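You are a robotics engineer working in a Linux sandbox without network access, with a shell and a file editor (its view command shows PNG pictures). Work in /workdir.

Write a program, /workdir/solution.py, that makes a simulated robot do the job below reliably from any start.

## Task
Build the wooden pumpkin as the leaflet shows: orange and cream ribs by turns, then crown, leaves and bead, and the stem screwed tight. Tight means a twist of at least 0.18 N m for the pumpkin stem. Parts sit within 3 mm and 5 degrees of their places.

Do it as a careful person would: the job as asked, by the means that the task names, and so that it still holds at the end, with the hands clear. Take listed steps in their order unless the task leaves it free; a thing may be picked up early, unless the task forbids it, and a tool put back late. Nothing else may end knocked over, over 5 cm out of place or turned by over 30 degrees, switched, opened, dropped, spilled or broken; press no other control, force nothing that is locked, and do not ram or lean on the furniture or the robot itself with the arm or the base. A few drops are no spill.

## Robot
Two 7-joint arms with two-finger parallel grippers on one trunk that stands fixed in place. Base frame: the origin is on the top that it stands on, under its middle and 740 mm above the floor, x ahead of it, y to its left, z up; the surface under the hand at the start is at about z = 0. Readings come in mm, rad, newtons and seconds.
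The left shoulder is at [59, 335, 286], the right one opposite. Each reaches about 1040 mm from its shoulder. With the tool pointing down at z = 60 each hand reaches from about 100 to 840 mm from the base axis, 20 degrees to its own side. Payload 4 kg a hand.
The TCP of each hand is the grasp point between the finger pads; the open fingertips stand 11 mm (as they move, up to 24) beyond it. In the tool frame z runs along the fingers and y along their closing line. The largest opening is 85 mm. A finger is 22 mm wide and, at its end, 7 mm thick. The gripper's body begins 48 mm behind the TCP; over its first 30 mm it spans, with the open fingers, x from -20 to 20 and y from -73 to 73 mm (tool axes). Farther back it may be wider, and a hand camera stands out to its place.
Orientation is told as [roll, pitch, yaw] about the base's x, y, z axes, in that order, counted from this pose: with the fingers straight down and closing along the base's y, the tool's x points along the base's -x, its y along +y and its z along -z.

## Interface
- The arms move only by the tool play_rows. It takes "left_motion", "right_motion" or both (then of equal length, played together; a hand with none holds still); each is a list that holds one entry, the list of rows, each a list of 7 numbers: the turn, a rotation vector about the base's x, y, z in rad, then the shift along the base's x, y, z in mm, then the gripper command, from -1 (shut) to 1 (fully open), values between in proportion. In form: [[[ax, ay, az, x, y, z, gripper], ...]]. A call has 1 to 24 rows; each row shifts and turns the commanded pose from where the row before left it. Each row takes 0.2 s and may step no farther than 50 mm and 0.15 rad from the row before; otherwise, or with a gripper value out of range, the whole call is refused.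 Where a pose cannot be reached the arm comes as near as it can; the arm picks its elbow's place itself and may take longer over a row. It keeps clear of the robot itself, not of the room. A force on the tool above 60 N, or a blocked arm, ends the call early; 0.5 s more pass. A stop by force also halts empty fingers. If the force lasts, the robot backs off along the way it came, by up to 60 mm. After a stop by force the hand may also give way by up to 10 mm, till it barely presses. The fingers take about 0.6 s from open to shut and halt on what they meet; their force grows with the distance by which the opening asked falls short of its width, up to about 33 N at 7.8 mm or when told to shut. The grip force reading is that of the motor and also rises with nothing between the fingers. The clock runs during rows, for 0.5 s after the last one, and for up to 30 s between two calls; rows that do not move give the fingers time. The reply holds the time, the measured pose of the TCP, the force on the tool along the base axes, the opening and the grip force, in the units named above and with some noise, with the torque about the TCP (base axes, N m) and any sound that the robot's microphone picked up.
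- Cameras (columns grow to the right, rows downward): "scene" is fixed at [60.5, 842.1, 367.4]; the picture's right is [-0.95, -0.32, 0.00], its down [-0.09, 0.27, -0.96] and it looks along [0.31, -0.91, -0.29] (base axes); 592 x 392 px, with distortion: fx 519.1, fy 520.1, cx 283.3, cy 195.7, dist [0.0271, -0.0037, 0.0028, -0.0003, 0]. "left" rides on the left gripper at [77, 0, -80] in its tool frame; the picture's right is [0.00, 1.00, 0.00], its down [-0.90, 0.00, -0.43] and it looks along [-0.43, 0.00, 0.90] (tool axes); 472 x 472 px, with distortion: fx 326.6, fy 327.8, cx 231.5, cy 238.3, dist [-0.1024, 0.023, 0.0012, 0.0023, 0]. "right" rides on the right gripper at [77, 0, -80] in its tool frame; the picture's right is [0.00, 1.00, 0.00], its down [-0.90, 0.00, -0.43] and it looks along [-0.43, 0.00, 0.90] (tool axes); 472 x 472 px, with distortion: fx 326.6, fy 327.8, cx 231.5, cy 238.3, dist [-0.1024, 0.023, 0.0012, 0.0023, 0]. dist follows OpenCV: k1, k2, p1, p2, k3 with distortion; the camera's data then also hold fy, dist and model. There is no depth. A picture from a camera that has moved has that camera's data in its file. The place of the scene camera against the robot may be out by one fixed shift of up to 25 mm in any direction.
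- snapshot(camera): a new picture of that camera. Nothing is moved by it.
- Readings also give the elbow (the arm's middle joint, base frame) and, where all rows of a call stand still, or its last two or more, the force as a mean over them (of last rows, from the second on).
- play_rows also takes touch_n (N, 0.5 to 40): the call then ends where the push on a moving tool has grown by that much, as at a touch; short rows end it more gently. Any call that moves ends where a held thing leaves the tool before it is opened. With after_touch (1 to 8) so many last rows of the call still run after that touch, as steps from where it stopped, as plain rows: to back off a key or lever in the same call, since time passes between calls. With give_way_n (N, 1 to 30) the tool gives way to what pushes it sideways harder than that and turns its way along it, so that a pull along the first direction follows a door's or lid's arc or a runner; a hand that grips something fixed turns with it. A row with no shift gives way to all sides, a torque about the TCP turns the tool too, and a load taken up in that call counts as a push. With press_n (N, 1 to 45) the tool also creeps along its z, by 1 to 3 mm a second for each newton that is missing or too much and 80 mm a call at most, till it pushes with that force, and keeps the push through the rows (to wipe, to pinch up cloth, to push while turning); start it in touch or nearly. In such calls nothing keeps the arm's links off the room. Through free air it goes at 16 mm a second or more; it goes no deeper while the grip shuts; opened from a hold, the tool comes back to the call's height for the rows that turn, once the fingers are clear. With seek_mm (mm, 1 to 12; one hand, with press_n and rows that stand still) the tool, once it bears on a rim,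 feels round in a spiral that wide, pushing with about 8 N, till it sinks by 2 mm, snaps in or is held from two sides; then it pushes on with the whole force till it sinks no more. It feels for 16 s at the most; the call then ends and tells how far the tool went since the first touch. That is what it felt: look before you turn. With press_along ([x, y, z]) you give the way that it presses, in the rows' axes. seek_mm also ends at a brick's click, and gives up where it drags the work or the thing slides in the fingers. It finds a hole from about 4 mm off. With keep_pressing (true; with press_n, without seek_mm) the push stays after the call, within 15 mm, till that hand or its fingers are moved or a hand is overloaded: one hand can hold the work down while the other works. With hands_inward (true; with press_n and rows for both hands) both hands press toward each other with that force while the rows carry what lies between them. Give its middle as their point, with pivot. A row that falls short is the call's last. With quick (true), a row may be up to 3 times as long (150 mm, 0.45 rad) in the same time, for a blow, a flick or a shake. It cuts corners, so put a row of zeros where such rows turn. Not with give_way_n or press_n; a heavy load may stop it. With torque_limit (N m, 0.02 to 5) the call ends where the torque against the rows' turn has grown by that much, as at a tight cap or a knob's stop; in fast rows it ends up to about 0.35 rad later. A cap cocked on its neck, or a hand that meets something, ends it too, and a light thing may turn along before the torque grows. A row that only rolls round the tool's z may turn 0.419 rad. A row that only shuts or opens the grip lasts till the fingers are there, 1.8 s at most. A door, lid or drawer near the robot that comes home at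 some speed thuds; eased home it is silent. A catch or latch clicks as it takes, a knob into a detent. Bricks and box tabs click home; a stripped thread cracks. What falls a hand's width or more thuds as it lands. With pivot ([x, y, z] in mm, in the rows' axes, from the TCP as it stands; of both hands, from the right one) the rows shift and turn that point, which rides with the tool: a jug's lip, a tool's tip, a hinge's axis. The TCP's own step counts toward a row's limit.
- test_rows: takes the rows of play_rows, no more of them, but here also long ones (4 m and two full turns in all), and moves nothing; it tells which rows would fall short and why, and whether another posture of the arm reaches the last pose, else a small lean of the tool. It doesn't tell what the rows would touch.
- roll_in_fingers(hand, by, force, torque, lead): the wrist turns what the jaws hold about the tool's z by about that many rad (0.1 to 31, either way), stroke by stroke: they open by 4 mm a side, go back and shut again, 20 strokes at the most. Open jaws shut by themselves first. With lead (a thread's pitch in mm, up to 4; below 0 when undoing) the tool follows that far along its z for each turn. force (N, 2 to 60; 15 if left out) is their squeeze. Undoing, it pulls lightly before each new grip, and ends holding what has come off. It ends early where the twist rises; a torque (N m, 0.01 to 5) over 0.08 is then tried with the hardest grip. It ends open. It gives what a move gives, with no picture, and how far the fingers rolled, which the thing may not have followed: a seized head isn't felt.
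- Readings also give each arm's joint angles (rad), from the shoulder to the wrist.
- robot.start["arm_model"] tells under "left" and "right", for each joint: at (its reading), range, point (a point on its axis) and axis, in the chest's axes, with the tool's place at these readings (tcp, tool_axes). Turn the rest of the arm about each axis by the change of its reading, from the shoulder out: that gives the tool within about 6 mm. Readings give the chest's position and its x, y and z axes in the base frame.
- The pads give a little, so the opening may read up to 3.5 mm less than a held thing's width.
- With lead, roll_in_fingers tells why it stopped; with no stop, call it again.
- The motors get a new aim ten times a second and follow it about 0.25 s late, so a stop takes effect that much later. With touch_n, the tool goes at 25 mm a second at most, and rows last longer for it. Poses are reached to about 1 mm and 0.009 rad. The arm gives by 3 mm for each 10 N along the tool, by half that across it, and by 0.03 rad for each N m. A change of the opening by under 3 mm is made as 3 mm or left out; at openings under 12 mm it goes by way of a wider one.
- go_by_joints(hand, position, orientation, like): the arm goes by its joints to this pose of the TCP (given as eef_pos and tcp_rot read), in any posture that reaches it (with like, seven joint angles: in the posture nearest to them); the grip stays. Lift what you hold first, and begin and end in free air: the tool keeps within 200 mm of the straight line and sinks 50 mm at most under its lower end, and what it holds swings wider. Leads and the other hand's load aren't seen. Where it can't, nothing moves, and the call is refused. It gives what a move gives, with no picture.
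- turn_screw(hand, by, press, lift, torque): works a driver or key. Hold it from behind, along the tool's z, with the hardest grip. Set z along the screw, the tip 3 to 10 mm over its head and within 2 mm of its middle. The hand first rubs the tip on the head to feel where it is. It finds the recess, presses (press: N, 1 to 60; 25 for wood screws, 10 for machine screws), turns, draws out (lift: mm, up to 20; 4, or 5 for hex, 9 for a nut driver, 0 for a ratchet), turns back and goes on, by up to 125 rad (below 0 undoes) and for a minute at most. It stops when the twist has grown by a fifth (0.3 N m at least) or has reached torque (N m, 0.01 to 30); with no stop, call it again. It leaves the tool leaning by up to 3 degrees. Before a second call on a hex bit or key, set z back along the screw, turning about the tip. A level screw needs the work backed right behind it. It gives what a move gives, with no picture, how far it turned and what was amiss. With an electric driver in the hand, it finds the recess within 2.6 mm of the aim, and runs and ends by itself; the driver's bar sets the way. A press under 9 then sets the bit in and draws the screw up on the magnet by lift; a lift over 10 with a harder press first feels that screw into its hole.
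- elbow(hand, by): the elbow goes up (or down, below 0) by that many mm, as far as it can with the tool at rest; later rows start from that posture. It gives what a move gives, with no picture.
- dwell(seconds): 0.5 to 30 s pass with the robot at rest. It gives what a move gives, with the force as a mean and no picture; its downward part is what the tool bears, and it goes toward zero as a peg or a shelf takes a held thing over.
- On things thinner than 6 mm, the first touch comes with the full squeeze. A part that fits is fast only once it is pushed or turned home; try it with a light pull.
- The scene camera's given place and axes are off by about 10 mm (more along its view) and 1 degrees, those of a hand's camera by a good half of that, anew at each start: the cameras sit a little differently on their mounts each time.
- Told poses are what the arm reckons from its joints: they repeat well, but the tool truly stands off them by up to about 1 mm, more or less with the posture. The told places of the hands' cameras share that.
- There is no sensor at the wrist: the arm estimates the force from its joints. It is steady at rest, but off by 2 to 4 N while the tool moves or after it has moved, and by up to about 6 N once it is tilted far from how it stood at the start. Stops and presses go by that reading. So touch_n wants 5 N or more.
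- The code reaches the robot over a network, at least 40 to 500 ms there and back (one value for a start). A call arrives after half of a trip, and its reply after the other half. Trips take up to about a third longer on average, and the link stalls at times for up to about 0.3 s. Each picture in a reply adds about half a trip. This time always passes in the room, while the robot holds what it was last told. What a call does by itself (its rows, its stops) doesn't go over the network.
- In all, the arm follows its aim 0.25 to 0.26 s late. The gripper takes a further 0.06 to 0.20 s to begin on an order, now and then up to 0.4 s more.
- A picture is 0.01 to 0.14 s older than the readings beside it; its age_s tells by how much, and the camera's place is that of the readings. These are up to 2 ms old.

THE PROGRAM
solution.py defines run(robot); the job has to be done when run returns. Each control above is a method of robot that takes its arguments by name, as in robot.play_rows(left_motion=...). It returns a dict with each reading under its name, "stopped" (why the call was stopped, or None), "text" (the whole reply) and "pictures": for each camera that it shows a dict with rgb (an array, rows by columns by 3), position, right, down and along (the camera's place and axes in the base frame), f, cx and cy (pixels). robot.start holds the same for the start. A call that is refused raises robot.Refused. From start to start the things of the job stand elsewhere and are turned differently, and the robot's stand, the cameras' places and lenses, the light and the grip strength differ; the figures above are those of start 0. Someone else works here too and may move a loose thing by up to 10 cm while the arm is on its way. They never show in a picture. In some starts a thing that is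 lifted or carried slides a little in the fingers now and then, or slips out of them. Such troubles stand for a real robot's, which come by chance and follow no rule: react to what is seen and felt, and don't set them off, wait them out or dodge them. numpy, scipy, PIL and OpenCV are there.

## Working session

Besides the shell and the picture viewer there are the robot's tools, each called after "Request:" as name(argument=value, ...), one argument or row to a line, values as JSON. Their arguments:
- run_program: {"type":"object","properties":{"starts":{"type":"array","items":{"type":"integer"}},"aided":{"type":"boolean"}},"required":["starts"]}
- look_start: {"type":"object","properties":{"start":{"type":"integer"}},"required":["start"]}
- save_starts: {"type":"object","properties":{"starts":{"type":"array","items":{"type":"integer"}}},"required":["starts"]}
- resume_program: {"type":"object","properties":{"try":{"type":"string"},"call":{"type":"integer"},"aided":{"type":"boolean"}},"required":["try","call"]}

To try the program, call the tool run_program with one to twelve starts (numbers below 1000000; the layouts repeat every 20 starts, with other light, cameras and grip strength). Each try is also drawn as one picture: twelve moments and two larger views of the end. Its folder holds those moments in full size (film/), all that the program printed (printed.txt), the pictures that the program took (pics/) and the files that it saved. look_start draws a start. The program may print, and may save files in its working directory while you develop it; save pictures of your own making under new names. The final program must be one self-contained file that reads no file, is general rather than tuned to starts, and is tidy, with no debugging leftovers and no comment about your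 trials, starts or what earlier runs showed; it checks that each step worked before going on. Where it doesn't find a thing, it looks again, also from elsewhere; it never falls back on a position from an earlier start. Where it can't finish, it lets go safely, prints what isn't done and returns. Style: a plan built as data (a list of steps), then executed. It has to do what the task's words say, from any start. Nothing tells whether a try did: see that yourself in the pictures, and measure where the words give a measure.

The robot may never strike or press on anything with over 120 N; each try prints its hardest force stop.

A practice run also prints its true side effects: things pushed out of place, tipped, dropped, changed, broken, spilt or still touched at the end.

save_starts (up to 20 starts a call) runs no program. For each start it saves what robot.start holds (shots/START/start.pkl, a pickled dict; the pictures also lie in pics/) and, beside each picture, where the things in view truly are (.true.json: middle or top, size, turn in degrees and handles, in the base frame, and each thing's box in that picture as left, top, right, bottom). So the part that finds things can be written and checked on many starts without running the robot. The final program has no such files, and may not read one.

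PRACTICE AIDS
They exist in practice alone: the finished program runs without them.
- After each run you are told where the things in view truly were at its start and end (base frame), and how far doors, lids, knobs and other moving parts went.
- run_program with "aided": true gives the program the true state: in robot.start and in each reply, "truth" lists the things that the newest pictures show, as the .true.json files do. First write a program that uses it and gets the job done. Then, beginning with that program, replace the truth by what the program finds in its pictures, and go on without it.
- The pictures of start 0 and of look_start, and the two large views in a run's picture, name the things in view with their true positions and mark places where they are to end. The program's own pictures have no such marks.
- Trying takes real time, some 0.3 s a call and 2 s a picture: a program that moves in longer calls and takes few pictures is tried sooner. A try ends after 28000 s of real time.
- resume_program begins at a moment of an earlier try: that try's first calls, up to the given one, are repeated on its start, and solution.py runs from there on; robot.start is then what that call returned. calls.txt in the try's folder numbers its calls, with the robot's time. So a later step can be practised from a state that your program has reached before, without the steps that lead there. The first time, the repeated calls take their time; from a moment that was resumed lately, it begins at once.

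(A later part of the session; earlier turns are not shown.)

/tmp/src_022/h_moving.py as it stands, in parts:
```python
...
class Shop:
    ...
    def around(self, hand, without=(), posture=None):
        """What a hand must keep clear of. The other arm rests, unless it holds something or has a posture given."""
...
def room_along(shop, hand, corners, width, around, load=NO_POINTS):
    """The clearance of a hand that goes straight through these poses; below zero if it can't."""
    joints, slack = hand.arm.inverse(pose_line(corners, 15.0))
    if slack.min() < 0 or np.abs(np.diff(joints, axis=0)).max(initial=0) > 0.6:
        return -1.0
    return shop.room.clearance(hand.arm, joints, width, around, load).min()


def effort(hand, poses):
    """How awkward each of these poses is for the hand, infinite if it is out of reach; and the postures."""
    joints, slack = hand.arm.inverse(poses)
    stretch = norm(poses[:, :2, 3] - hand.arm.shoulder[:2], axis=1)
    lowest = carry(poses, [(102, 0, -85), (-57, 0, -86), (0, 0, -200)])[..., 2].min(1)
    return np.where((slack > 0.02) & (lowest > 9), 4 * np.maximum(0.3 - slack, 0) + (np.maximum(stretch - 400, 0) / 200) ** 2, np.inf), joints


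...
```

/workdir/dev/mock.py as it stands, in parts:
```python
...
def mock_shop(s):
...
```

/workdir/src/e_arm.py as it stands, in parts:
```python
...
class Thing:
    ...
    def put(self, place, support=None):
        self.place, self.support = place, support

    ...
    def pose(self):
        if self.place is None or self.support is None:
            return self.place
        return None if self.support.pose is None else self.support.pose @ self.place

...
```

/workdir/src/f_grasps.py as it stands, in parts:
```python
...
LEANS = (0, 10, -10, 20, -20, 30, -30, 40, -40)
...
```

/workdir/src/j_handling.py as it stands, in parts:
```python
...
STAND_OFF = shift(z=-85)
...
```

```bash
cd /workdir; cat src/j_finding_again.py src/j_handling.py
```

```text
# ------------------------------------------------------------------ looking for things

# Where the hands look round from before anything is known: ahead, aside, up, the first yaw and the lean in degrees.
LOOKOUTS = [(350, 170, 440, 20, -8), (330, 80, 470, 50, 8)]
PUMPKIN_RANGE = Shape(Solid(circle(200, 24), [0, 215]))


def look_round(hand, lookout):
    """Pictures all round from high over the bench."""
    (x, y, z, first_yaw, lean), outward, views = lookout, np.sign(hand.arm.shoulder[1]), []
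    poses = [flat(x, outward * y, outward * radians(yaw), z) @ turn(y=radians(lean)) @ DOWN for yaw in range(first_yaw, 331, 70)]
    for posture in hand.arm.inverse(np.array([*poses, flat(375, outward * 240, outward * np.pi, 430) @ DOWN]))[0]:
        if stopped := hand.follow([hand.posture, posture]):
            raise Failed(stopped)
        if len(views) < len(poses):
            views.append(hand.look())
    return views


def guess_pose(shop, thing, views, allowed=1.0):
    """Where the pictures' colours put a thing, or None."""
    allowed = np.float32(depth_within(shop.room.bench, GRID) > 12) * allowed
    shape = BASE if thing is shop.base else shop.room.whole(thing)
    score, pose = likely_pose(views, shape, thing.colours, thing.restings, shop.room.placed(family(shop, thing)), allowed)
    log("   guess", thing.name, round(score, 2), carry(pose, shape.middle), round(np.degrees(yaw_of(pose))))
    return pose if score > 0.3 else None


def size_up(shop, views, names):
    """Finds the bench, these big things and the wall behind the leaflet. Tells whether all were found."""
    room, things = shop.room, [shop.things[name] for name in names]
    room.bench = bench_outline(views)
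    for thing in things:
        thing.put(guess_pose(shop, thing, views))
    if any(thing.pose is None for thing in things):
        return False
    room.wall = max(sides_of(room.bench), key=lambda side: side[:3] @ shop.things["leaflet"].pose[:3, 0])
    doubt = 5 if all(hand.calibrated for hand in shop.hands) else 18
    room.wall[3] = max(room.wall[3] - doubt, *(room.wall[:3] @ hand.arm.shoulder + 92 for hand in shop.hands))
    choose_rests(shop)
    return True


def colour_share(view, thing):
    """How much of a thing's middle plane shows its colours."""
    pixels = view.pixels(carry(thing.pose, thing.shape.points))
    return view.sample(colour_votes(view, thing.colours, []), pixels[None])[0, :, 0].mean()


def settle(shop, thing, view, pose):
    """Fits a thing to a close picture from a guess, which may be turned end for end or, for the base, by some slots."""
    before, fits = thing.pose, []
    ways = 10 if thing is shop.base and shop.room.on(thing) else 1 if thing.shape in ROUND else 2
    for way in range(ways):
        thing.put(pivoted(pose, thing.shape.middle, 2 * np.pi * way / ways))
        fit = fit_on_bench(shop, thing, view, 15, SLOT_ANGLE / 2 if thing is shop.base else 0.25)
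        thing.put(fit.pose)
        fits.append((fit.share + 0.2 * sum(colour_share(view, part) for part in shop.room.on(thing)), fit))
    fit = max(fits, key=lambda scored: scored[0])[1]
    log("   settle", thing.name, [(round(a, 2), round(b.share, 2), b.count) for a, b in fits], true_offset(shop, None, fit.pose, thing))
    thing.put(fit.pose if fit.share > 0.6 and seen(fit) else before)
    return thing.place is fit.pose


def least_seen(shop, thing, views, hope):
    """The point of the bench round which most hope is left that the pictures have not ruled out."""
    known = shop.room.placed(family(shop, thing))
    weight = from_above(views, [colour_votes(view, thing.colours, known) for view in views], 0)[1]
    left = hope * np.exp(-weight / 0.5) * (shop.room.distance(GRID + (0, 0, 5), known + shop.room.fixed, 20) > 10)
    return GRID.reshape(-1, 3)[(cv2.GaussianBlur(left, (0, 0), 50 / CELL) * (left > 0.3 * hope)).argmax()]


def search(shop, thing, views=()):
    """Finds a thing on the bench: in the given pictures, else round its last place, else where no picture has shown."""
    views, allowed = list(views), np.ones(GRID.shape[:2], np.float32)
    hope = 1.0 * (depth_within(shop.room.bench, GRID) > 12)
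    if thing.pose is not None:
        hope /= 1 + (norm((GRID - thing.middle)[..., :2], axis=-1) / 150) ** 4
    for _ in range(20):
        pose = guess_pose(shop, thing, views, allowed) if views else None
        point = least_seen(shop, thing, views, hope) if pose is None else carry(pose, thing.shape.middle)
        distance = 400 if pose is None else 190 + norm(thing.shape.high - thing.shape.middle)
        distance += 140 * bool(shop.room.unsure)
        log("   search", thing.name, "at", point, distance, "call", shop.robot.n)
        with suppress(NoWay):
            views.append(look_at(shop, point, distance, leaning(unlike=views[-1:]), without=family(shop, thing)))
            if pose is not None and settle(shop, thing, views[-1], pose):
                return
        near = norm((GRID - point)[..., :2], axis=-1) < 30
        hope[near] = 0
        allowed[near] *= 1 if pose is None else 0.6
    raise NoWay(f"the {thing.name} is not to be found")


def find_again(shop, thing):
    """Finds a thing that has been moved or has slipped from the fingers."""
    if thing is shop.base:
        shop.room.unsure = [(PUMPKIN_RANGE, thing.pose)]
        for hand in shop.hands:
            rest(shop, hand)
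    elif thing.seat and norm((thing.pose - thing.seat.pose)[:2, 3]) < 40:
        thing.put(thing.seat.place, thing.seat.support)
        view = look_at(shop, thing.middle, 250, leaning((0, 20)), without=[thing])
        measure(shop, thing.support, view)
        if sits(shop, thing, view):
            return
    if thing.shape not in (BASE, RACK):
        thing.put(flat(*thing.middle[:2], 0) @ thing.restings[0])
        thing.seat = None
    search(shop, thing)
    shop.room.unsure = []


# ------------------------------------------------------------------ choosing how to bring a part to its place

class Spot:
    """A place for a part: on the bench (support None), on a thing, or in the air for the taker's move."""

    def __init__(self, place, support=None, cost=0.0, taker=None):
        self.place, self.support, self.cost, self.taker = place, support, cost, taker

    @property
    def pose(self):
        return self.place if self.support is None else self.support.pose @ self.place


Move = namedtuple("Move", "hand grasp goal cost")
STAND_OFF = shift(z=-85)


def way_out(thing, pose, support, tool):
    """The tool's poses as it draws a part from its place out into free air."""
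    if support is None:
        return [tool, shift(z=12) @ tool, shift(z=12) @ tool @ shift(z=-40)]
    if thing.shape is RIB:
        return [tool, shift(z=14) @ tool, shift(*pose[:3, :3] @ [20, 0, 44]) @ tool]
    return [tool, shift(z=max(ROD_TOP - pose[2, 3], 0) + 30) @ tool]


def room_at(shop, hand, thing, grasp, spot):
    """The clearance for taking a part from this spot, or for leaving it there."""
    around, load = shop.around(hand, family(shop, thing)), carry(inv(grasp.pose), thing.shape.points)
    on_rod = spot.support is shop.base and thing.shape is not RIB
    tool = shift(z=12 * on_rod) @ spot.pose @ grasp.pose
    if spot.taker:
        return room_to_hand_over(shop, hand, thing, tool, load, spot)
    room = room_along(shop, hand, [tool, tool @ STAND_OFF], grasp.opening, around)
    if room > 0:
        way = way_out(thing, spot.pose, spot.support, tool)
        room = min(room, room_along(shop, hand, way, grasp.width, around),
                   room_along(shop, hand, way[-1:], grasp.width, around, load))
    return room


def room_for_taking(shop, hand, thing, grasp, start):
    """The same for taking it; each grasp that has missed it where it lies asks for more."""
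    if start is None:
        return 7
    return room_at(shop, hand, thing, grasp, start) - 4 * thing.misses * (start.place is thing.pose)


def room_to_hand_over(shop, giver, thing, tool, load, spot):
    taker, grasp = spot.taker.hand, spot.taker.grasp
    other_tool, postures = spot.pose @ grasp.pose, giver.arm.inverse(np.array([tool, tool @ STAND_OFF]))[0]
    around = shop.around(taker, [thing], postures[0])
    room = room_along(shop, taker, [other_tool, other_tool @ STAND_OFF], grasp.opening, around)
    if room > 0:
        around = shop.around(giver, [thing], taker.arm.inverse(other_tool[None])[0][0])
        room = min(room, room_along(shop, giver, [tool, tool @ STAND_OFF], 42, around),
                   room_along(shop, giver, [tool], 42, shop.around(giver, [thing]), load))
    return room


def choose_move(shop, thing, start, goals, holds, onward=bool):
    """The easiest move from a spot (None: the part is in the hand) to any goal from which onward finds a way."""
    options, places = [], np.array([goal.pose for goal in goals]).reshape(-1, 1, 4, 4)
    for hand, grasps in holds:
        grasps = [grasp for grasp in grasps if grasp.fits or not any(goal.support is shop.base for goal in goals)]
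        tools = np.array([grasp.pose for grasp in grasps]).reshape(-1, 4, 4)
        costs, joints = np.array([grasp.cost + 0.7 * (hand is not shop.working) for grasp in grasps]), hand.posture[None]
        if start and grasps:
            efforts, joints = effort(hand, start.pose @ tools)
            costs += efforts + 0.3 * effort(hand, start.pose @ tools @ STAND_OFF)[0]
        usable = np.nonzero(np.isfinite(costs))[0]
        if len(usable) and goals:
            efforts, there = effort(hand, (places @ tools[usable]).reshape(-1, 4, 4))
            total = (efforts.reshape(len(goals), -1) + costs[usable] + np.array([[goal.cost] for goal in goals])
                     + 0.2 * joint_way(there.reshape(len(goals), -1, 7), joints[usable] if start else joints))
            options += [(total[k, n], hand, grasps[usable[n]], goals[k]) for k, n in np.argwhere(np.isfinite(total))]
    room_to_take, checks, best = {}, 0, None
    for cost, hand, grasp, goal in sorted(options, key=lambda option: option[0]):
        if best and cost >= best.cost - 0.3 or checks > (60 if best else 600):
            break
        if (hand, id(grasp)) not in room_to_take:
            room_to_take[hand, id(grasp)] = room_for_taking(shop, hand, thing, grasp, start)
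        room = room_to_take[hand, id(grasp)]
        if room > 1 and (not best or cost + max(7 - room, 0) < best.cost) and onward(goal):
            room, checks = min(room, room_at(shop, hand, thing, grasp, goal)), checks + 1
            if room > 1 and (not best or cost + max(7 - room, 0) < best.cost):
                best = Move(hand, grasp, goal, cost + max(7 - room, 0))
    return best


def crowding(shop, thing, points):
    """How bad each of these points on the bench is for a part: near other things, or far from the robot's front."""
    obstacles = shop.room.placed(family(shop, thing)) + shop.room.fixed
    room = shop.room.distance(points, obstacles, 200) - norm(thing.shape.high - thing.shape.middle)
    return np.maximum(130 - room, 0) / 30 + norm(points[:, :2] - (380, 0), axis=1) / 200, room


def free_stops(shop, thing, restings):
    """Spots on the bench with room around them, between the things that stand on it."""
    standing = [other.middle for other in shop.things.values() if other.support is None and other.place is not None]
    hull = cv2.convexHull(np.float32([point[:2] for point in standing + [hand.arm.shoulder for hand in shop.hands]]))
    points = np.array([(x, y, 5.0) for x in range(-100, 700, 50) for y in range(-600, 601, 50)
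                       if cv2.pointPolygonTest(hull, (x, y), False) > 0])
    costs, room = crowding(shop, thing, points)
    return [Spot(flat(*points[k, :2], radians(yaw)) @ resting, cost=costs[k])
            for k in np.argsort(costs)[:25] if room[k] > 25 for yaw in range(0, 360, 30) for resting in restings]


def meetings(thing, taker):
    """Spots in the air in front of the robot, for passing a part to the hand that makes this move."""
    poses = np.array([flat(x, y, radians(yaw), 330) @ turn(x=radians(tilt)) @ turn(y=radians(lean)) @ shift(*-thing.shape.middle)
                      for x, y in ((380, 0), (380, 130), (380, -130), (280, 0)) for yaw in range(0, 360, 30)
                      for tilt in (-50, -35, 35, 50) for lean in (0, -25, 25)])
    costs = effort(taker.hand, poses @ taker.grasp.pose)[0] + effort(taker.hand, poses @ taker.grasp.pose @ STAND_OFF)[0]
    return [Spot(pose, cost=cost, taker=taker) for pose, cost in zip(poses, costs) if np.isfinite(cost)]


def holds_of(shop, thing, start):
    if start is None:
        return [(thing.support, [thing.support.grasp._replace(pose=inv(thing.place))])]
    return [(hand, thing.grasps) for hand in shop.hands]


def last_move(shop, thing, start, goals):
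    """A move that takes a part to one of its goals; a rib that is taken by its edges goes by way of the other hand."""
    holds = holds_of(shop, thing, start)
    move = choose_move(shop, thing, start, goals, holds)
    if move or thing.shape is not RIB or start and start.support:
        return move
    moves = []
    for giver, grasps in holds:
        if taker := choose_move(shop, thing, None, goals, [(shop.other(giver), thing.grasps)]):
            by_edges = [grasp for grasp in grasps if not grasp.fits]
            moves.append(choose_move(shop, thing, start, meetings(thing, taker), [(giver, by_edges)]))
    return min(filter(None, moves), key=lambda either: either.cost, default=None)


def next_move(shop, thing, goals):
    """The next move toward a part's goals, or None: straight there if it can be, else by stops on the bench."""
    stops = free_stops(shop, thing, thing.restings)

    @lru_cache(maxsize=None)
    def first_move(start, stops_left):
        if not stops_left:
            return last_move(shop, thing, start, goals)
        return choose_move(shop, thing, start, stops, holds_of(shop, thing, start),
                           lambda stop: first_move(stop, stops_left - 1))

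    here = None if thing.support in shop.hands else Spot(thing.place, thing.support)
    return first_move(here, 0) or first_move(here, 1) or first_move(here, 2)


def pressing_grasps(thing):
    """Shut fingertips on top of a part, leaning in all ways."""
    spot = carry(thing.pose, RIB_BAND if thing.shape is RIB else thing.shape.middle)
    above = spot + np.outer(np.arange(0, 40, 0.5), (0, 0, 1))
    top = above[np.argmax(thing.shape.distance(thing.pose, above) > 0)]
    tips = carry(VIEW_TURNS, finger_shape(0).edges.point)
    return [Grasp(inv(thing.pose) @ shift(*top - points[points[:, 2] < points[:, 2].min() + 1].mean(0)) @ pose,
                  0, 0, norm(lean) / 20, False) for pose, points, lean in zip(VIEW_TURNS, tips, VIEW_LEANS)]


def choose_drag(shop, thing):
    """The hand, the grasp and the way by which a part is best drawn along the bench into the open."""
    points, obstacles = carry(thing.pose, thing.shape.points), shop.room.placed([thing]) + shop.room.fixed
    ways = np.array([(*way, 0) for length in (35, 70, 105) for way in circle(length, 24)])
    swept = points + ways[:, None, None] * np.linspace(0.2, 1, 9)[:, None, None]
    needed = min(shop.room.distance(points, obstacles, 20).min(), 4) - 1
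    ways = ways[(shop.room.distance(swept, obstacles, 20).min((1, 2)) > needed)
                & (depth_within(shop.room.bench, swept).min((1, 2)) > 40)]
    grasps, presses = pressing_grasps(thing), []
    for hand in shop.hands:
        tools, around = thing.pose @ np.array([grasp.pose for grasp in grasps]), shop.around(hand, [thing])
        for cost, grasp, tool in zip(effort(hand, tools)[0], grasps, tools):
            room = room_along(shop, hand, [tool, tool @ STAND_OFF], 0, around) if np.isfinite(cost) else 0
            if room > 1:
                presses.append((cost + grasp.cost + max(12 - room, 0) / 2, hand, grasp, tool, around, min(room - 1, 5)))
    presses.sort(key=lambda press: press[0])
    for way in ways[np.argsort(crowding(shop, thing, thing.middle + ways)[0])]:
        for _, hand, grasp, tool, around, needed in presses[:15]:
            end = shift(*way) @ tool
            if room_along(shop, hand, [tool, end, end @ STAND_OFF], 0, around) > needed:
                return hand, grasp, way
    raise NoWay(f"no hand can get at the {thing.name}")
```

```bash
cd /workdir; cat src/k_fitting.py src/l_plan.py; cat dev/spy.py dev/build.sh dev/state.py
```

```text
# ------------------------------------------------------------------ taking, passing and fitting parts

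def approach(shop, thing, hand, grasp):
    """Brings a hand to a part, by a last look at it. Tells whether it got there."""
    hand.grip(grasp.opening)
    travel(shop, hand, thing.pose @ grasp.pose @ STAND_OFF)
    if thing.support not in shop.hands:
        measure(shop, thing.support or thing, hand.look())
    tool = thing.pose @ grasp.pose
    hand.glide(tool @ shift(z=-32))
    hand.move(tool, step=5, touch_n=9)
    return apart(hand.pose, tool) < 4.5


def close_on(shop, thing, hand, grasp):
    if arrived := approach(shop, thing, hand, grasp):
        hand.grip(0)
    log("   gripped", arrived, hand.width, grasp.width, hand.force)
    if not arrived or abs(hand.width - grasp.width) > 0.2 * grasp.width + 2:
        hand.grip(grasp.opening)
        hand.move(hand.aim @ STAND_OFF)
        thing.misses += 1
        raise Lost(thing)
    thing.misses = 0


def take(shop, thing, move):
    """Takes a part from the bench, its rack or the other hand."""
    hand, grasp, support = move.hand, move.grasp, thing.support
    close_on(shop, thing, hand, grasp)
    pose, place = thing.pose, inv(hand.pose) @ thing.pose
    closing = turn(*np.cross(place[:3, :3] @ grasp.pose[:3, 1], (0, 1, 0)))
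    thing.put(shift(y=-(closing @ place @ grasp.pose)[1, 3]) @ closing @ place, hand)
    hand.load, hand.grasp = thing, grasp
    if support in shop.hands:
        let_go(support)
    else:
        way = way_out(thing, pose, support, hand.aim)
        hand.glide(way[1], step=5)
        hand.glide(way[-1])


def let_go(hand):
    hand.load = None
    hand.grip(min(hand.width + 10, 85))
    hand.glide(hand.aim @ STAND_OFF)


def pass_on(shop, thing, move):
    travel(shop, move.hand, move.goal.pose @ inv(thing.place))
    know_hold(shop, move.hand, move.hand.look())
    take(shop, thing, move.goal.taker)


def set_down(shop, thing, move):
    hand, pose = move.hand, move.goal.pose
    travel(shop, hand, way_out(thing, pose, None, pose @ inv(thing.place))[-1])
    know_hold(shop, hand, hand.look())
    hand.glide(shift(z=8) @ pose @ inv(thing.place), step=10)
    hand.move(shift(z=-10) @ hand.aim, step=2, touch_n=6)
    thing.put(pose)
    let_go(hand)
    measure(shop, thing, hand.look())


def drag_out(shop, thing):
    """Draws a part that no hand can take into the open, with shut fingertips pressed on it."""
    hand, grasp, way = choose_drag(shop, thing)
    log("NOTE drag", thing.name, hand.side, round(grasp.cost, 2), way, "call", shop.robot.n)
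    if approach(shop, thing, hand, grasp):
        hand.press([hand.aim] * 3 + list(pose_line([hand.aim, shift(*way) @ hand.aim], 5.5)[1:]), 7)
        thing.put(shift(*way) @ thing.pose)
    thing.misses = 0
    hand.glide(shift(z=6) @ hand.aim, shift(z=6) @ hand.aim @ STAND_OFF)
    search(shop, thing, [hand.look()])


def shift_base(shop):
    """Lifts the base by its rod and sets it down a little farther from what crowds it."""
    base = shop.base
    ways = np.array([(0, 0, 0), *((*way, 0) for way in circle(42, 24))])
    obstacles = shop.room.placed(family(shop, base)) + shop.room.fixed
    room = np.minimum(shop.room.distance(base.middle + ways, obstacles, 200), 170)
    spots = [Spot(shift(*way) @ base.pose, cost=-gain / 3) for way, gain in zip(ways, room - room[0]) if gain > 15]
    move = choose_move(shop, base, Spot(base.place), spots, [(hand, base.grasps) for hand in shop.hands if not hand.load])
    if not move or shop.things["crown"].support is base:
        raise NoWay("there is no room round the pumpkin")
    hand = move.hand
    log("NOTE shift base", hand.side, (move.goal.pose - base.pose)[:3, 3], "call", shop.robot.n)
    close_on(shop, base, hand, move.grasp)
    end = move.goal.pose @ move.grasp.pose
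    hand.move(shift(z=12) @ hand.aim, shift(z=12) @ end, end, step=4)
    base.put(move.goal.pose)
    let_go(hand)
    measure(shop, base, hand.look())


def make_room(shop, thing):
    """Does something about a part that has no way to its place."""
    here = Spot(thing.place)
    if thing.support is None and not choose_move(shop, thing, here, free_stops(shop, thing, thing.restings),
                                                 holds_of(shop, thing, here)):
        drag_out(shop, thing)
    else:
        shift_base(shop)


def steer(hand, tip, goal):
    """Brings a point of the load over a goal. The joints stick, so it goes by what they read."""
    for _ in range(3):
        error = (goal - carry(hand.load.pose, tip))[:2]
        if norm(error) < 0.35:
            break
        hand.glide(shift(*error * (0.9 if norm(error) > 1 else 0.7)) @ hand.aim)


def height_over(seat, hand):
    return (inv(seat) @ hand.load.pose)[2, 3]


def sink(hand, seat, height, force=7):
    """Lowers the load toward a height over its seat till it is held up. Tells how high it is then."""
    stopped = hand.move(shift(z=height - height_over(seat, hand)) @ hand.aim, step=2, touch_n=force)
    log("      sink to", round(height, 1), carry(inv(seat) @ hand.load.pose, RIB_TABS).ravel() - RIB_TABS.ravel() if hand.load.shape is RIB else (inv(seat) @ hand.load.pose)[:3, 3], hand.force, bool(stopped))
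    return height_over(seat, hand)


def sink_rib(hand, seat):
    """Lowers a rib into its slots; if only the upper tab catches, it circles a little under a light push."""
    height = sink(hand, seat, -5)
    for radius in (1.2, 2.0):
        if 2.2 < height < TAB_LENGTH - 1.2:
            ring = [seat[:3, :3] @ (x, 0.7 * y, 0) for x, y in circle(radius, 8)]
            hand.press([shift(*way) @ hand.aim for way in ring] + [hand.aim] * 2, 9)
            height = height_over(seat, hand)
            log("      sink to wiggle", carry(inv(seat) @ hand.load.pose, RIB_TABS).ravel() - RIB_TABS.ravel(), hand.force, True)
    return abs(height) < 2.5


def sink_on_rod(hand, seat, entry):
    """Lowers a part over the rod; if it bears on the rod's end, it feels round for its hole."""
    shape = hand.load.shape
    passed = entry - (1.7 if shape is STEM else 3.3)
    if sink(hand, seat, entry - 10) > passed:
        hand.press([hand.aim] * 2, 8, seek_mm=3)
        log("      seek", height_over(seat, hand), hand.force)
    if shape is STEM or height_over(seat, hand) > passed:
        return height_over(seat, hand) < passed
    end = 8 if shape is CROWN else -2.5
    return height_over(seat, hand) < end + 4 or sink(hand, seat, end, 12) < end + 6


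def sight_pumpkin(shop, hand):
    view = hand.look()
    measure(shop, shop.base, view)
    return view


def enter(shop, hand, place, offset):
    """One try at lowering the load into its place, aiming beside it by the offset. Tells whether it went in."""
    thing = hand.load
    tip, entry = (RIB_TABS.mean(0), TAB_LENGTH) if thing.shape is RIB else (np.zeros(3), ROD_TOP - place[2, 3])
    if hand.move(shift(z=entry + 12) @ shop.base.pose @ place @ inv(thing.place), step=5, touch_n=8):
        return False
    check_hold(shop, hand, sight_pumpkin(shop, hand))
    seat = shop.base.pose @ place
    if hand.move(seat @ shift(*offset, entry + 3) @ inv(thing.place), step=3, touch_n=7):
        return False
    steer(hand, tip, carry(seat @ shift(*offset), tip))
    return sink_rib(hand, seat) if thing.shape is RIB else sink_on_rod(hand, seat, entry)


# Each try: the offset to aim at, and whether the other hand first looks at the load.
TRIES = [((0, 0), False), ((0, 0), True), ((0, 1.2), False), ((0, -1.2), False), ((1.2, 0), True), ((-1.2, 0), False),
         ((-1.2, 1.4), False), ((1.2, -1.4), True), ((1.2, 1.4), False), ((-1.2, -1.4), False)]


def fit_part(shop, thing, move):
    """Brings the held part to its place on the pumpkin and leaves it there."""
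    hand, place = move.hand, move.goal.place

    def hover():
        seat = shop.base.pose @ place
        return way_out(thing, seat, shop.base, seat @ inv(thing.place))[-1]

    above = shift(z=ROD_TOP + 20 - carry(hover() @ thing.place, thing.shape.points)[:, 2].min()) @ hover()
    high = thing.shape is RIB and room_along(shop, hand, [above], hand.width, shop.around(hand), carried_points(hand)) > 5
    travel(shop, hand, above if high else hover())
    know_hold(shop, hand, sight_pumpkin(shop, hand))
    travel(shop, hand, hover())
    thing.seat = move.goal
    for offset, look_first in TRIES:
        if look_first and thing.shape is RIB:
            look_over_load(shop, hand)
        if enter(shop, hand, place, offset):
            break
        hand.glide(shift(z=14) @ hand.aim, hover(), step=7)
    else:
        raise Failed(f"the {thing.name} does not go in")
    thing.put(place, shop.base)
    let_go(hand)
    if not sits(shop, thing, sight_pumpkin(shop, hand)):
        raise Lost(thing)


def bring(shop, thing, places):
    """Brings a part to one of its places on the pumpkin, by as many moves as it takes."""
    for _ in range(7):
        if thing.support is shop.base:
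            return
        move = next_move(shop, thing, [Spot(place, shop.base) for place in places(shop, thing)])
        if move is None:
            make_room(shop, thing)
            continue
        log(thing.name, move.hand.side, "cost", round(move.cost, 2), "to", "hand" if move.goal.taker else "base" if move.goal.support else move.goal.place[:3, 3], "call", shop.robot.n, "t", shop.robot.last["time"], "cpu", round(time.process_time()))
        if move.hand.load is None:
            thing.seat = thing.support and Spot(thing.place, thing.support)
            take(shop, thing, move)
        (pass_on if move.goal.taker else fit_part if move.goal.support else set_down)(shop, thing, move)
        checkpoint(shop, thing.name)
    raise NoWay(f"the {thing.name} gets no nearer to its place")


def turning_grip(shop, part, angle):
    """The hand and the grasp with which a part on the rod is best turned clockwise by this angle."""
    options = []
    for hand in shop.hands:
        for grasp in filter(lambda grasp: grasp.fits, part.grasps):
            start, end = (part.pose @ turn(z=-way) @ grasp.pose for way in (0, angle))
            cost = effort(hand, np.array([start, end]))[0].sum() + grasp.cost
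            if np.isfinite(cost):
                options.append((cost, hand, grasp, [start @ STAND_OFF, start, end, end @ STAND_OFF]))
    for _, hand, grasp, corners in sorted(options, key=lambda option: option[0]):
        if room_along(shop, hand, corners, grasp.opening, shop.around(hand, [part])) > 1:
            return hand, grasp
    raise NoWay(f"no hand has room to turn the {part.name}")


def roll(hand, angle, step, **options):
    """Rolls the hand clockwise about its fingers."""
    parts = np.linspace(0, angle, 2 + int(abs(angle) / step))[1:]
    return hand.play([hand.aim @ turn(z=part) for part in parts], **options)


def straighten(shop, leaf):
    """Turns a leaf on the rod till it points the way it should."""
    for _ in range(3):
        error = yaw_of(inv(leaf.seat.place) @ leaf.place)
        if abs(error) < radians(2.5):
            return
        hand, grasp = turning_grip(shop, leaf, error)
        log("NOTE straighten", leaf.name, np.degrees(error))
        close_on(shop, leaf, hand, grasp)
        hand.glide(leaf.seat.pose @ grasp.pose)
        leaf.put(leaf.seat.place, shop.base)
        let_go(hand)
        if not sits(shop, leaf, sight_pumpkin(shop, hand)):
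            raise Lost(leaf)


def tighten(shop, stem):
    """Screws the stem down, stroke by stroke, until the twist has risen well past what is asked."""
    hand, grasp = turning_grip(shop, stem, STROKE)
    close_on(shop, stem, hand, grasp)
    start, turned = hand.aim, 0.0

    def rolled():
        return turn_between(hand.aim, start)[2]

    def new_grip():
        hand.grip(grasp.opening)
        roll(hand, -FLATS * np.floor(rolled() / FLATS + 0.1), 0.4)
        hand.grip(0)

    for stroke in range(30):
        before = rolled()
        stopped = roll(hand, STROKE - before, 0.14, torque_limit=TWIST)
        turned += rolled() - before
        log("   stroke", stroke, round(turned, 2), hand.pose[:3, 3], hand.width, hand.force, hand.moment, bool(stopped))
        if stopped and turned > 22:
            break
        new_grip()
    probe_twist(shop, hand, new_grip, rolled, turned)
    let_go(hand)
    stem.seat = Spot(shift(z=-4) @ stem.place, shop.base)
    sits(shop, stem, sight_pumpkin(shop, hand))


# ------------------------------------------------------------------ the plan

def withdraw(shop, hand):
    """Draws a hand back from close quarters: a load straight up, empty fingers back the way they point."""
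    if room_along(shop, hand, [hand.pose], hand.width, shop.around(hand), carried_points(hand)) < 10:
        hand.move(shift(z=60) @ hand.aim if hand.load else hand.aim @ shift(z=-60), step=6)


def persist(shop, action, tries=8):
    """Does something until it has worked, setting things right after each mishap."""
    lost = []
    while True:
        try:
            while lost:
                find_again(shop, lost[-1])
                lost.pop()
            return action()
        except Failed as mishap:
            log("MISHAP", repr(mishap), "call", shop.robot.n)
            checkpoint(shop, "mishap")
            tries -= 3 if isinstance(mishap, NoWay) else 1
            if tries <= 0:
                raise
            if isinstance(mishap, Lost) and mishap.thing not in lost:
                lost.append(mishap.thing)
            withdraw(shop, shop.working)


def survey(shop):
    """Finds everything on the bench, and how the hands' cameras sit."""
    for hand in shop.hands:
        outward = np.sign(hand.arm.shoulder[1])
        hand.glide(shift(z=50) @ hand.aim, step=30)
        hand.swing_to(flat(375, outward * 240, outward * radians(30), 430) @ DOWN)
    views = []
    for lookout in LOOKOUTS:
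        for hand in shop.hands:
            views += look_round(hand, lookout)
            hand.tint = bench_tint([view for view in views if view.hand is hand])
        if size_up(shop, views, ["leaflet", "base", "orange rack", "cream rack"]):
            break
    else:
        raise NoWay("the leaflet, the base and the racks are not all to be seen")
    for hand in reversed(shop.hands):
        persist(shop, partial(calibrate, shop, hand))
    size_up(shop, views, ["leaflet"])
    for name in ("orange rack", "cream rack", "crown", "large leaf", "small leaf", "bead", "stem"):
        persist(shop, partial(search, shop, shop.things[name], views))


def free_slots(shop, rib):
    """The slots in which this rib keeps the colours by turns."""
    taken = {round(yaw_of(part.place) / SLOT_ANGLE) % 10: part.colours for part in shop.room.on(shop.base)}
    return [turn(z=slot * SLOT_ANGLE) for slot in range(10) if slot not in taken
            and all((colours == rib.colours) == ((slot - other) % 2 == 0) for other, colours in taken.items())]


def on_rod(height, reference="orange rib 1", angles=range(0, 360, 15)):
    """The places on the rod at this height, pointing at these angles from a part that is already fitted."""
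    return lambda shop, part: [flat(0, 0, yaw_of(shop.things[reference].seat.place) + radians(angle), height) for angle in angles]


Step = namedtuple("Step", "action part details")
PLAN = [
    *(Step(bring, f"{colour} rib {number}", [free_slots]) for colour in ("orange", "cream") for number in range(1, 6)),
    Step(bring, "crown", [on_rod(134)]),
    Step(bring, "large leaf", [on_rod(146, "orange rib 1", range(206, 566, 72))]),
    Step(straighten, "large leaf", []),
    Step(bring, "small leaf", [on_rod(154, "large leaf", [131])]),
    Step(straighten, "small leaf", []),
    Step(bring, "bead", [on_rod(162)]),
    Step(bring, "stem", [on_rod(180)]),
    Step(tighten, "stem", []),
]


def stand_clear(shop):
    """Puts down whatever a hand still holds and takes both hands away from the work."""
    for hand in shop.hands:
        with suppress(Failed, shop.robot.Refused):
            withdraw(shop, hand)
            if thing := hand.load:
                stops = free_stops(shop, thing, [*thing.restings, shift(z=-thing.shape.low[2])])
                if move := choose_move(shop, thing, None, stops, holds_of(shop, thing, None)):
                    set_down(shop, thing, move)
            rest(shop, hand)


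def run(robot):
    robot = Spy(robot)
    try:
        shop, to_do = Shop(robot) if "STATE" not in globals() else resumed_shop(robot, STATE_N, STATE), list(PLAN)
        try:
            if "STATE" not in globals():
                survey(shop)
                checkpoint(shop, "surveyed")
            while to_do and not globals().get("SURVEY_ONLY"):
                action, part, details = to_do[0]
                persist(shop, partial(action, shop, shop.things[part], *details))
                to_do.pop(0)
        except (Failed, robot.Refused) as reason:
            print(f"Stopped: {reason}. Not done:", ", ".join(f"{step.action.__name__} {step.part}" for step in to_do))
            log("STOPPED", reason)
            robot.save()
        if shop.room.wall is not None:
            stand_clear(shop)
    finally:
        robot.save()


# ---- dev only
import pickle, time
np.set_printoptions(precision=2, suppress=True, linewidth=200)
class Spy:
    def __init__(s, robot):
        s._r = robot; s.start = robot.start; s.Refused = robot.Refused; s.shots = []; s.calls = []; s.states = {}; s.where = {}; s.n = 0; s.truth = robot.start.get('truth'); s.last = robot.start
        s.shots += [dict(cam=c, pic=p, truth=s.truth, n=0, read={k: v for k, v in robot.start.items() if k != 'pictures'}) for c, p in robot.start.get('pictures', {}).items()]
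    def __getattr__(s, name):
        def call(**k):
            r = getattr(s._r, name)(**k); s.n += 1
            if name == 'snapshot':
                s.truth = r.get('truth') or []; s.watch()
                s.shots.append(dict(cam=k['camera'], pic=r['pictures'][k['camera']], truth=s.truth, n=s.n, read={k: v for k, v in s.last.items() if k not in ('pictures', 'arm_model')}))
            elif name != 'test_rows':
                s.last = r; s.calls.append((s.n, name, k, {a: b for a, b in r.items() if a not in ('pictures', 'text')}))
                if r.get('stopped') and 'as much as was asked' not in r['stopped']: log(f'   [{s.n}] {name} STOPPED:', r['stopped'][:300])
                if 'sound' in r['text'] or 'heard' in r['text']: log(f'   [{s.n}] SOUND', [l for l in r['text'].split('\n') if 'sound' in l or 'heard' in l])
            return r
        return call
    def watch(s):
        for t in s.truth:
            if 'rib' not in t['name']:
                old = s.where.get(t['name']); c = np.array([*t['centre'], t['yaw']]); s.where[t['name']] = (s.n, c)
                if old and max(old[1][2], c[2]) < (100 if 'base' in t['name'] else 30) and (norm(old[1][:2] - c[:2]) > 4 or 'base' in t['name'] and abs(old[1][3] - c[3]) > 2): log('   MOVED', t['name'], old, s.n, c)
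    def save(s):
        pickle.dump(s.calls, open('calls.pkl', 'wb'))
        pickle.dump(s.shots, open('shots.pkl', 'wb'))

def dev_state(shop):
    L = lambda a: None if a is None else np.asarray(a).tolist()
    return dict(things={n: (L(t.place), None if t.support is None else getattr(t.support, 'name', None) or t.support.side) for n, t in shop.things.items()},
                seats={n: t.seat and (L(t.seat.place), t.seat.support.name) for n, t in shop.things.items()}, bench=L(shop.room.bench), tints=[L(h.tint) for h in shop.hands],
                hands={h.side: (L(h.aim), h.opening, L(h.mounting), h.calibrated, L(h.rest), L(h.camera), h.load and h.load.name, h.grasp and [L(h.grasp.pose), *h.grasp[1:]]) for h in shop.hands},
                wall=L(shop.room.wall), working=shop.working.side, start={k: shop.robot.start[k] for k in ('arm_model', 'chest position')},
                extra={k: L(v) for k, v in vars(shop).items() if k in ('top',)})
def checkpoint(shop, name=''):
    shop.robot.states[shop.robot.n] = dev_state(shop); pickle.dump(shop.robot.states, open('states.pkl', 'wb'))
    log('checkpoint', shop.robot.n, name, 't', shop.robot.last.get('time'))
def log(*a):
    with open('log.txt', 'a') as f: print(*a, file=f)
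def resumed_shop(robot, n, st):
    robot.n = n; r = robot.start = dict(robot.start); r.update(st['start']); r.update(robot._r.dwell(seconds=0.5)); robot.n += 1; r.update(st['start'])
    r['pictures'] = {s: dict(rgb=np.zeros((4, 4, 3)), right=[1, 0, 0], down=[0, 1, 0], along=[0, 0, 1], position=[0, 0, 0], f=1, cx=0, cy=0) for s in ('left', 'right')}
    shop = Shop(robot); A = lambda a: None if a is None else np.array(a)
    by = {**shop.things, **{h.side: h for h in shop.hands}, None: None}
    for n, (p, s) in st['things'].items(): shop.things[n].put(A(p), by[s])
    for h in shop.hands:
        a, h.opening, m, h.calibrated, r, c, l, g = st['hands'][h.side]; h.grasp = g and Grasp(A(g[0]), *g[1:]); h.aim, h.mounting, h.rest, h.camera, h.load = A(a), A(m), A(r), A(c), by[l]
    for n, v in st['seats'].items(): shop.things[n].seat = v and Spot(A(v[0]), by[v[1]])
    for h, t in zip(shop.hands, st['tints']): h.tint = A(t)
    shop.room.bench = A(st['bench']); shop.room.wall = A(st['wall']); shop.working = by[st['working']]
    for k, v in st.get('extra', {}).items(): setattr(shop, k, A(v))
    return shop

TRUE_NAMES = {'crown': 'crown disc', 'bead': 'wooden bead', 'stem': 'pumpkin stem', 'base': 'pumpkin base'}
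def true_offset(shop, hand, pose, thing=None):
    thing = thing or hand.load
    if thing.shape is RACK: pose, thing = pose @ RACK_SEATS[2], shop.room.on(thing)[0] if shop.room.on(thing) else thing
    middle = carry(pose, thing.shape.middle)
    tr = min([t for t in shop.robot.truth or [] if t['name'] == TRUE_NAMES.get(thing.name, thing.name.rstrip(' 12345'))], key=lambda t: norm(t['centre'] - middle), default=None)
    if tr is None: return 'TRUE ?'
    R = np.eye(3) if hand is None else hand.pose[:3, :3].T
    return f"TRUE {R @ (tr['centre'] - middle)} tilt {tr['tilt']} (mine {np.degrees(np.arccos(min(1, pose[2, 2]))):.1f}) yaw {tr['yaw']} (mine {np.degrees(yaw_of(pose)):.1f})"

def probe_twist(shop, hand, new_grip, rolled, turned):
    def see():
        shop.robot.snapshot(camera=hand.side); T = {t['name']: t for t in shop.robot.truth}
        return [T.get(n, {}).get('yaw') for n in ('pumpkin base', 'pumpkin stem', 'small leaf')] + [T.get('pumpkin stem', {}).get('centre')]
    first = see()
    for k in range(40):
        if rolled() > STROKE - 0.1: new_grip()
        roll(hand, 0.1, 0.051); turned += 0.1; m = hand.moment; hand.wait(0.5); now = see()
        log('      probe', round(turned, 2), m[2], hand.moment[2], hand.force, hand.width, now)
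        if now[0] is not None and first[0] is not None and abs((now[0] - first[0] + 180) % 360 - 180) > 14: break
cd /workdir; cat src/*.py "$@" > solution.py
import pickle,sys,numpy as np
def plain(o):
    if isinstance(o,dict): return {k:plain(v) for k,v in o.items()}
    if isinstance(o,(list,tuple)): return [plain(v) for v in o]
    if isinstance(o,(np.ndarray,np.generic)): return o.tolist()
    return o
st=pickle.load(open(f'/workdir/runs/{sys.argv[1]}/states.pkl','rb'))[int(sys.argv[2])]
open('/workdir/dev/_state.py','w').write(f'\nSTATE_N={sys.argv[2]}\nSTATE={plain(st)!r}\n')
```

```bash
cd /workdir; cat dev/mock.py; cat dev/top.py | head -30; cat dev/ed.py; cat dev/sum.py
```

```text
# kinematic mock: plans the whole job for true layouts (optionally with things moved), no vision, no physics
exec(open('/workdir/dev/data.py').read())
LOG=[]
def log(*a): LOG.append(' '.join(map(str,a)))
def play(self,poses,**o):
    if len(poses): self.aim=self.pose=poses[-1]; self.robot.last['time']+=0.2*len(poses)+0.7
    self.width=self.opening if self.opening else getattr(self,'gw',6)
    if 'torque_limit' in o:
        self.strokes=getattr(self,'strokes',0)+1
        if self.strokes>11: return 'torque'
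Hand.press=lambda s,p,*a,**k:s.play(p); Hand.play=play; Hand.twisted=False; Hand.look=lambda s:None; Hand.wait=lambda s,*a:None
measure=lambda *a:None; check_hold=lambda *a:True; true_offset=lambda *a:''; probe_twist=lambda *a:None; sits=lambda *a:True
_close=close_on
def close_on(shop,thing,hand,grasp): hand.gw=grasp.width; _close(shop,thing,hand,grasp)
def enter(shop,hand,place,offset): hand.move(shop.base.pose@place@inv(hand.load.place)); return True
search=lambda *a:None
def mock_shop(s):
    d=pickle.load(open(f'/workdir/shots/{s%20}/start.pkl','rb')); FakeRobot.last={'time':0}; shop=Shop(FakeRobot(d)); P=truth_poses(TRUTHS[s%20])
    for n,p in P.items(): shop.things[n].put(p)
    if 'leaflet' not in P: c=P['cream rack']; shop.things['leaflet'].put(c@shift(290,-200)@turn(z=-np.pi/2))
    u=-P['cream rack'][:3,1]; mid=P['cream rack'][:3,3]+P['cream rack'][:3,0]*290.5; v=np.cross((0,0,1),u)
    shop.room.wall=np.append(u,u@mid+475); shop.room.bench=anticlockwise(np.array([mid+a*u+b*v for a,b in ((-365,-700),(480,-700),(480,700),(-365,700))])[:,:2])
    choose_rests(shop)
    for h in shop.hands: h.aim=h.pose=h.arm.forward(h.rest[None])[0][0]
    return shop
def brief():
    L=[l.split(' call')[0] if ' cost ' in l else '<'+l[:70]+'>' for l in LOG if ' cost ' in l or l.startswith(('MISHAP','NOTE'))]
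    return ' '.join(l.replace('orange rib ','o').replace('cream rib ','c').replace(' left cost ','L').replace(' right cost ','R').replace(' to base','').replace(' to ','>').replace(' leaf','') for l in L)
def mock_run(shop,steps=None):
    try:
        for action,part,details in steps or PLAN: persist(shop,partial(action,shop,shop.things[part],*details),tries=3)
        return 'ok'
    except Failed as e: return 'FAILED '+str(e)
if __name__=='__main__':
  for s in map(int,sys.argv[1:]):
    LOG.clear(); shop=mock_shop(s); t0=time.time(); res=mock_run(shop)
    print(s,res,round(time.time()-t0),'s sim',round(shop.robot.last['time']),'|',brief(),flush=True)
__name__='x'; exec(open('/workdir/dev/mock.py').read())
def top(shop,centre=(300,0),half=750,size=470,extra=()):
    im=np.full((size,size,3),255,np.uint8); k=size/(2*half)
    def px(p): return np.int32(np.round(np.c_[size/2-(p[:,1]-centre[1])*k,size/2-(p[:,0]-centre[0])*k]))
    cv2.polylines(im,[px(shop.room.bench)],True,(0,150,0))
    for shape,pose in shop.room.fixed+shop.room.placed()+list(extra):
        for s in shape.solids:
            c=carry(pose,s.corners)
            if c[:,2].min()<700: cv2.polylines(im,[cv2.convexHull(px(c))],True,(0,0,0) if c[:,2].max()>20 else (0,0,255))
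    for n,t in shop.things.items():
        if t.pose is not None and 'rib' not in n: cv2.putText(im,n[:7],tuple(int(a) for a in px(t.middle[None])[0]+(4,12)),0,.35,(255,0,0))
    return im
if len(sys.argv)>1 and sys.argv[0].endswith('top.py'):
    ims=[]
    for s in map(int,sys.argv[1:]):
        im=top(mock_shop(s)); cv2.putText(im,str(s),(5,20),0,.7,(0,0,0)); ims.append(im)
    cv2.imwrite('/tmp/a.png',tile(ims,4))
def sub(f,a,b,n=1):
    s=open('/workdir/src/'+f).read(); assert s.count(a)>=1,(f,a); open('/workdir/src/'+f,'w').write(s.replace(a,b) if n==0 else s.replace(a,b,n))
def between(f,a,b,new):
    s=open('/workdir/src/'+f).read(); i=s.index(a); j=len(s) if b is None else s.index(b,i+1); open('/workdir/src/'+f,'w').write(s[:i]+new+s[j:])
import sys,re,glob
for run in sys.argv[1:]:
  for d in sorted(glob.glob(f'/workdir/runs/{run}*')):
    L=open(d+'/log.txt').read().split('\n'); out=[]; cur=None
    for l in L:
        m=re.match(r'(\w[\w ]*?) (left|right) cost (\S+) to (.*) call (\d+) t (\S+)',l)
        if m: out.append(f"\n  {m[1].replace('orange rib ','o').replace('cream rib ','c')} {m[2][0]} c{m[3]} {'' if m[4]=='base' else m[4]} @{m[5]}:"); continue
        m=re.match(r'\s+sink to (\S+) \[(.*?)\] .* (True|False)',l)
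        if m: v=m[2].split(); out.append(f" ({float(v[0]):.1f},{float(v[1]):.1f},{float(v[2]):.1f})"); continue
        if l.startswith('MISHAP') or l.startswith('STOPPED') or 'MOVED' in l or 'SOUND' in l or 'STOPPED' in l or 'seek' in l: out.append(' | '+l.strip()[:130])
        if l.startswith('   sits'): out.append(' sits'+re.sub(r'^   sits [a-z ]+?( \d)? (\d\.\d+) .*',r'\2',l))
    print(d.split('/')[-1],''.join(out))
```

```bash
cd /workdir; export OMP_NUM_THREADS=1; timeout 200 python dev/top.py 6 17 ; (timeout 250 python dev/mock.py 17 | tail -12) & (timeout 250 python dev/mock.py 6 | tail -12); wait
```

```text
6 FAILED no hand can get at the bead 19 s sim 306 | o1L0.6 o2L0.76 o3R0.93 o4R0.27 o5R0.29 c1R2.89 c2R2.51 c3R2.21 c4R2.34 c5R3.19 crownR0.79 largeR7.39 smallR6.38 <MISHAP NoWay('no hand can get at the bead') call 0>
17 FAILED the left hand has no clear way 30 s sim 377 | o1L0.6 o2L0.42 o3L0.53 o4L0.84 o5L2.53 c1L0.23 c2L0.24 c3L0.35 c4L0.84 c5L1.42 crownL0.54 largeL2.95 smallR4.69 <NOTE drag bead right 0.0 [ 52.5  -90.93   0.  ] call 0> beadL1.64 stemL2.13>[ 130.56 -161.22   14.57] stemL6.24>[ 100. -150.    0.] stemL0.61 <MISHAP NoWay('the left hand has no clear way') call 0>
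```

View /tmp/a.png

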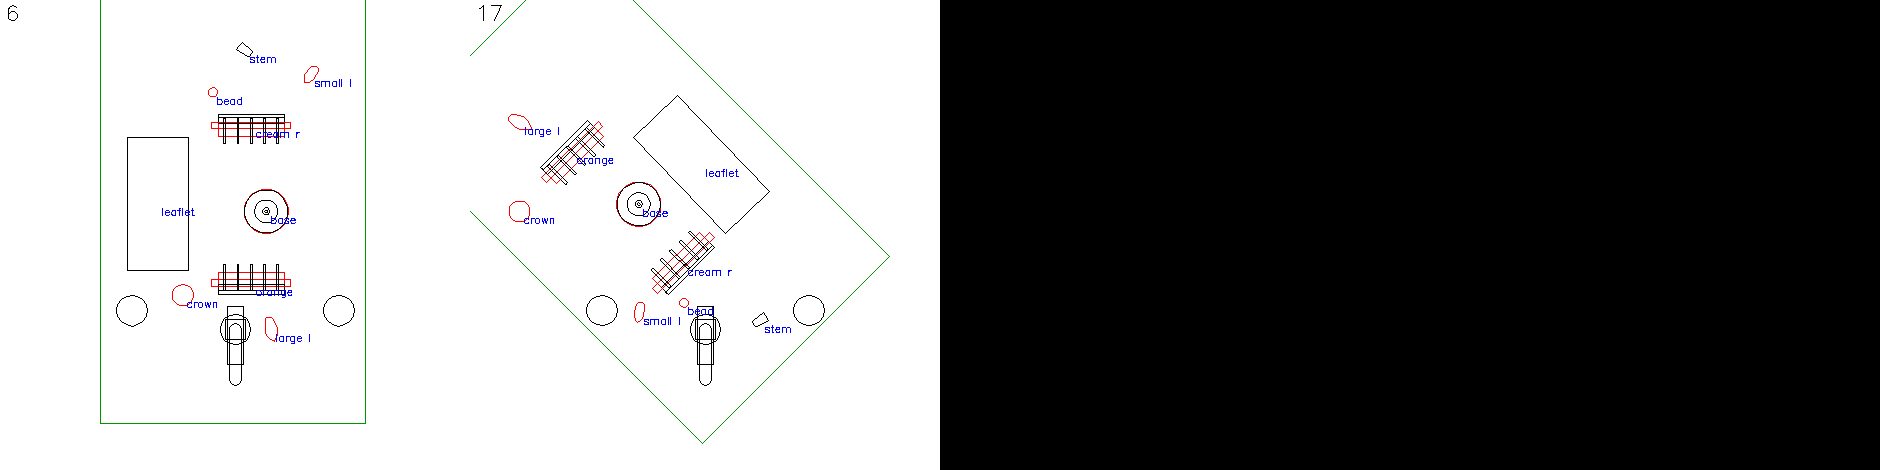

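```bash
cd /workdir; export OMP_NUM_THREADS=1; cat > dev/r1.py <<'E'
__name__='x'; exec(open('/workdir/dev/mock.py').read())
shop=mock_shop(6); b=shop.things['bead']
for n,t in shop.things.items():
    if 'rib' in n: t.put(None)
print([h.arm.lengths for h in shop.hands], shop.hands[0].arm.low, shop.hands[0].arm.high, b.pose[:3,3], shop.things['cream rack'].pose, shop.things['stem'].pose[:3,3])
for hand in shop.hands:
    res=[]
    for k,g in enumerate(b.grasps):
        tool=b.pose@g.pose
        e=effort(hand,np.array([tool,tool@STAND_OFF]))[0]
        if np.isfinite(e).all():
            ar=shop.around(hand,[b])
            res.append((round(room_along(shop,hand,[tool],g.opening,ar),1),round(room_along(shop,hand,[tool,tool@STAND_OFF],g.opening,ar),1),k//9*12,LEANS[k%9],e.round(1)))
    print(hand.side,len(res),sorted(res,key=lambda r:-r[0])[:12])
E
timeout 100 python dev/r1.py
```

```text
[array([420.81, 314.43, 309.5 ]), array([420.77, 314.37, 309.5 ])] [-3.05  0.06 -3.05  0.3  -3.05  0.2  -3.05] [3.05 2.2  3.05 2.53 3.05 2.04 3.05] [757.  72.   0.] [[ -1.  -0.   0. 691.]
 [  0.  -1.   0. -50.]
 [  0.   0.   1.   0.]
 [  0.   0.   0.   1.]] [905.82 -13.31  14.57]
left 86 [(np.float64(-13.1), np.float64(-13.7), 96, -40, array([2.9, 2.2])), (np.float64(-13.1), np.float64(-13.7), 276, 40, array([2.9, 2.2])), (np.float64(-13.2), np.float64(-13.7), 108, -40, array([2.9, 2.3])), (np.float64(-13.2), np.float64(-13.7), 288, 40, array([2.9, 2.3])), (np.float64(-13.6), np.float64(-14.0), 132, -40, array([3.5, 3.4])), (np.float64(-13.6), np.float64(-14.3), 312, 40, array([3.5, 3.4])), (np.float64(-14.3), np.float64(-14.3), 120, -40, array([2.9, 2.5])), (np.float64(-14.3), np.float64(-14.3), 300, 40, array([2.9, 2.5])), (np.float64(-19.5), np.float64(-19.5), 132, -30, array([3.5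, 3.5])), (np.float64(-19.5), np.float64(-19.5), 312, 30, array([3.5, 3.5])), (np.float64(-20.8), np.float64(-20.8), 120, -30, array([2.9, 2.6])), (np.float64(-20.8), np.float64(-20.8), 300, 30, array([2.9, 2.6]))]
right 46 [(np.float64(-1.8), np.float64(-1.8), 72, -20, array([5.1, 3.9])), (np.float64(-1.8), np.float64(-1.8), 252, 20, array([5.1, 3.9])), (np.float64(-5.7), np.float64(-5.7), 312, 20, array([4.5, 3.6])), (np.float64(-6.1), np.float64(-6.1), 324, 20, array([5.1, 3.9])), (np.float64(-6.6), np.float64(-7.1), 144, -20, array([5.1, 3.9])), (np.float64(-7.3), np.float64(-7.3), 168, -40, array([5. , 3.9])), (np.float64(-7.3), np.float64(-7.3), 348, 40, array([5. , 3.9])), (np.float64(-9.7), np.float64(-10.7), 228, 40, array([5. , 3.9])), (np.float64(-9.8), np.float64(-10.8), 48, -40, array([5. , 3.9])), (np.float64(-10.1), np.float64(-11.5), 336, 30, array([4.3, 3.5])), (np.float64(-10.4), np.float64(-12.2), 324, 30, array([4. , 3.4])), (np.float64(-11.0), np.float64(-11.8), 336, 40, array([4. , 3.3]))]
```

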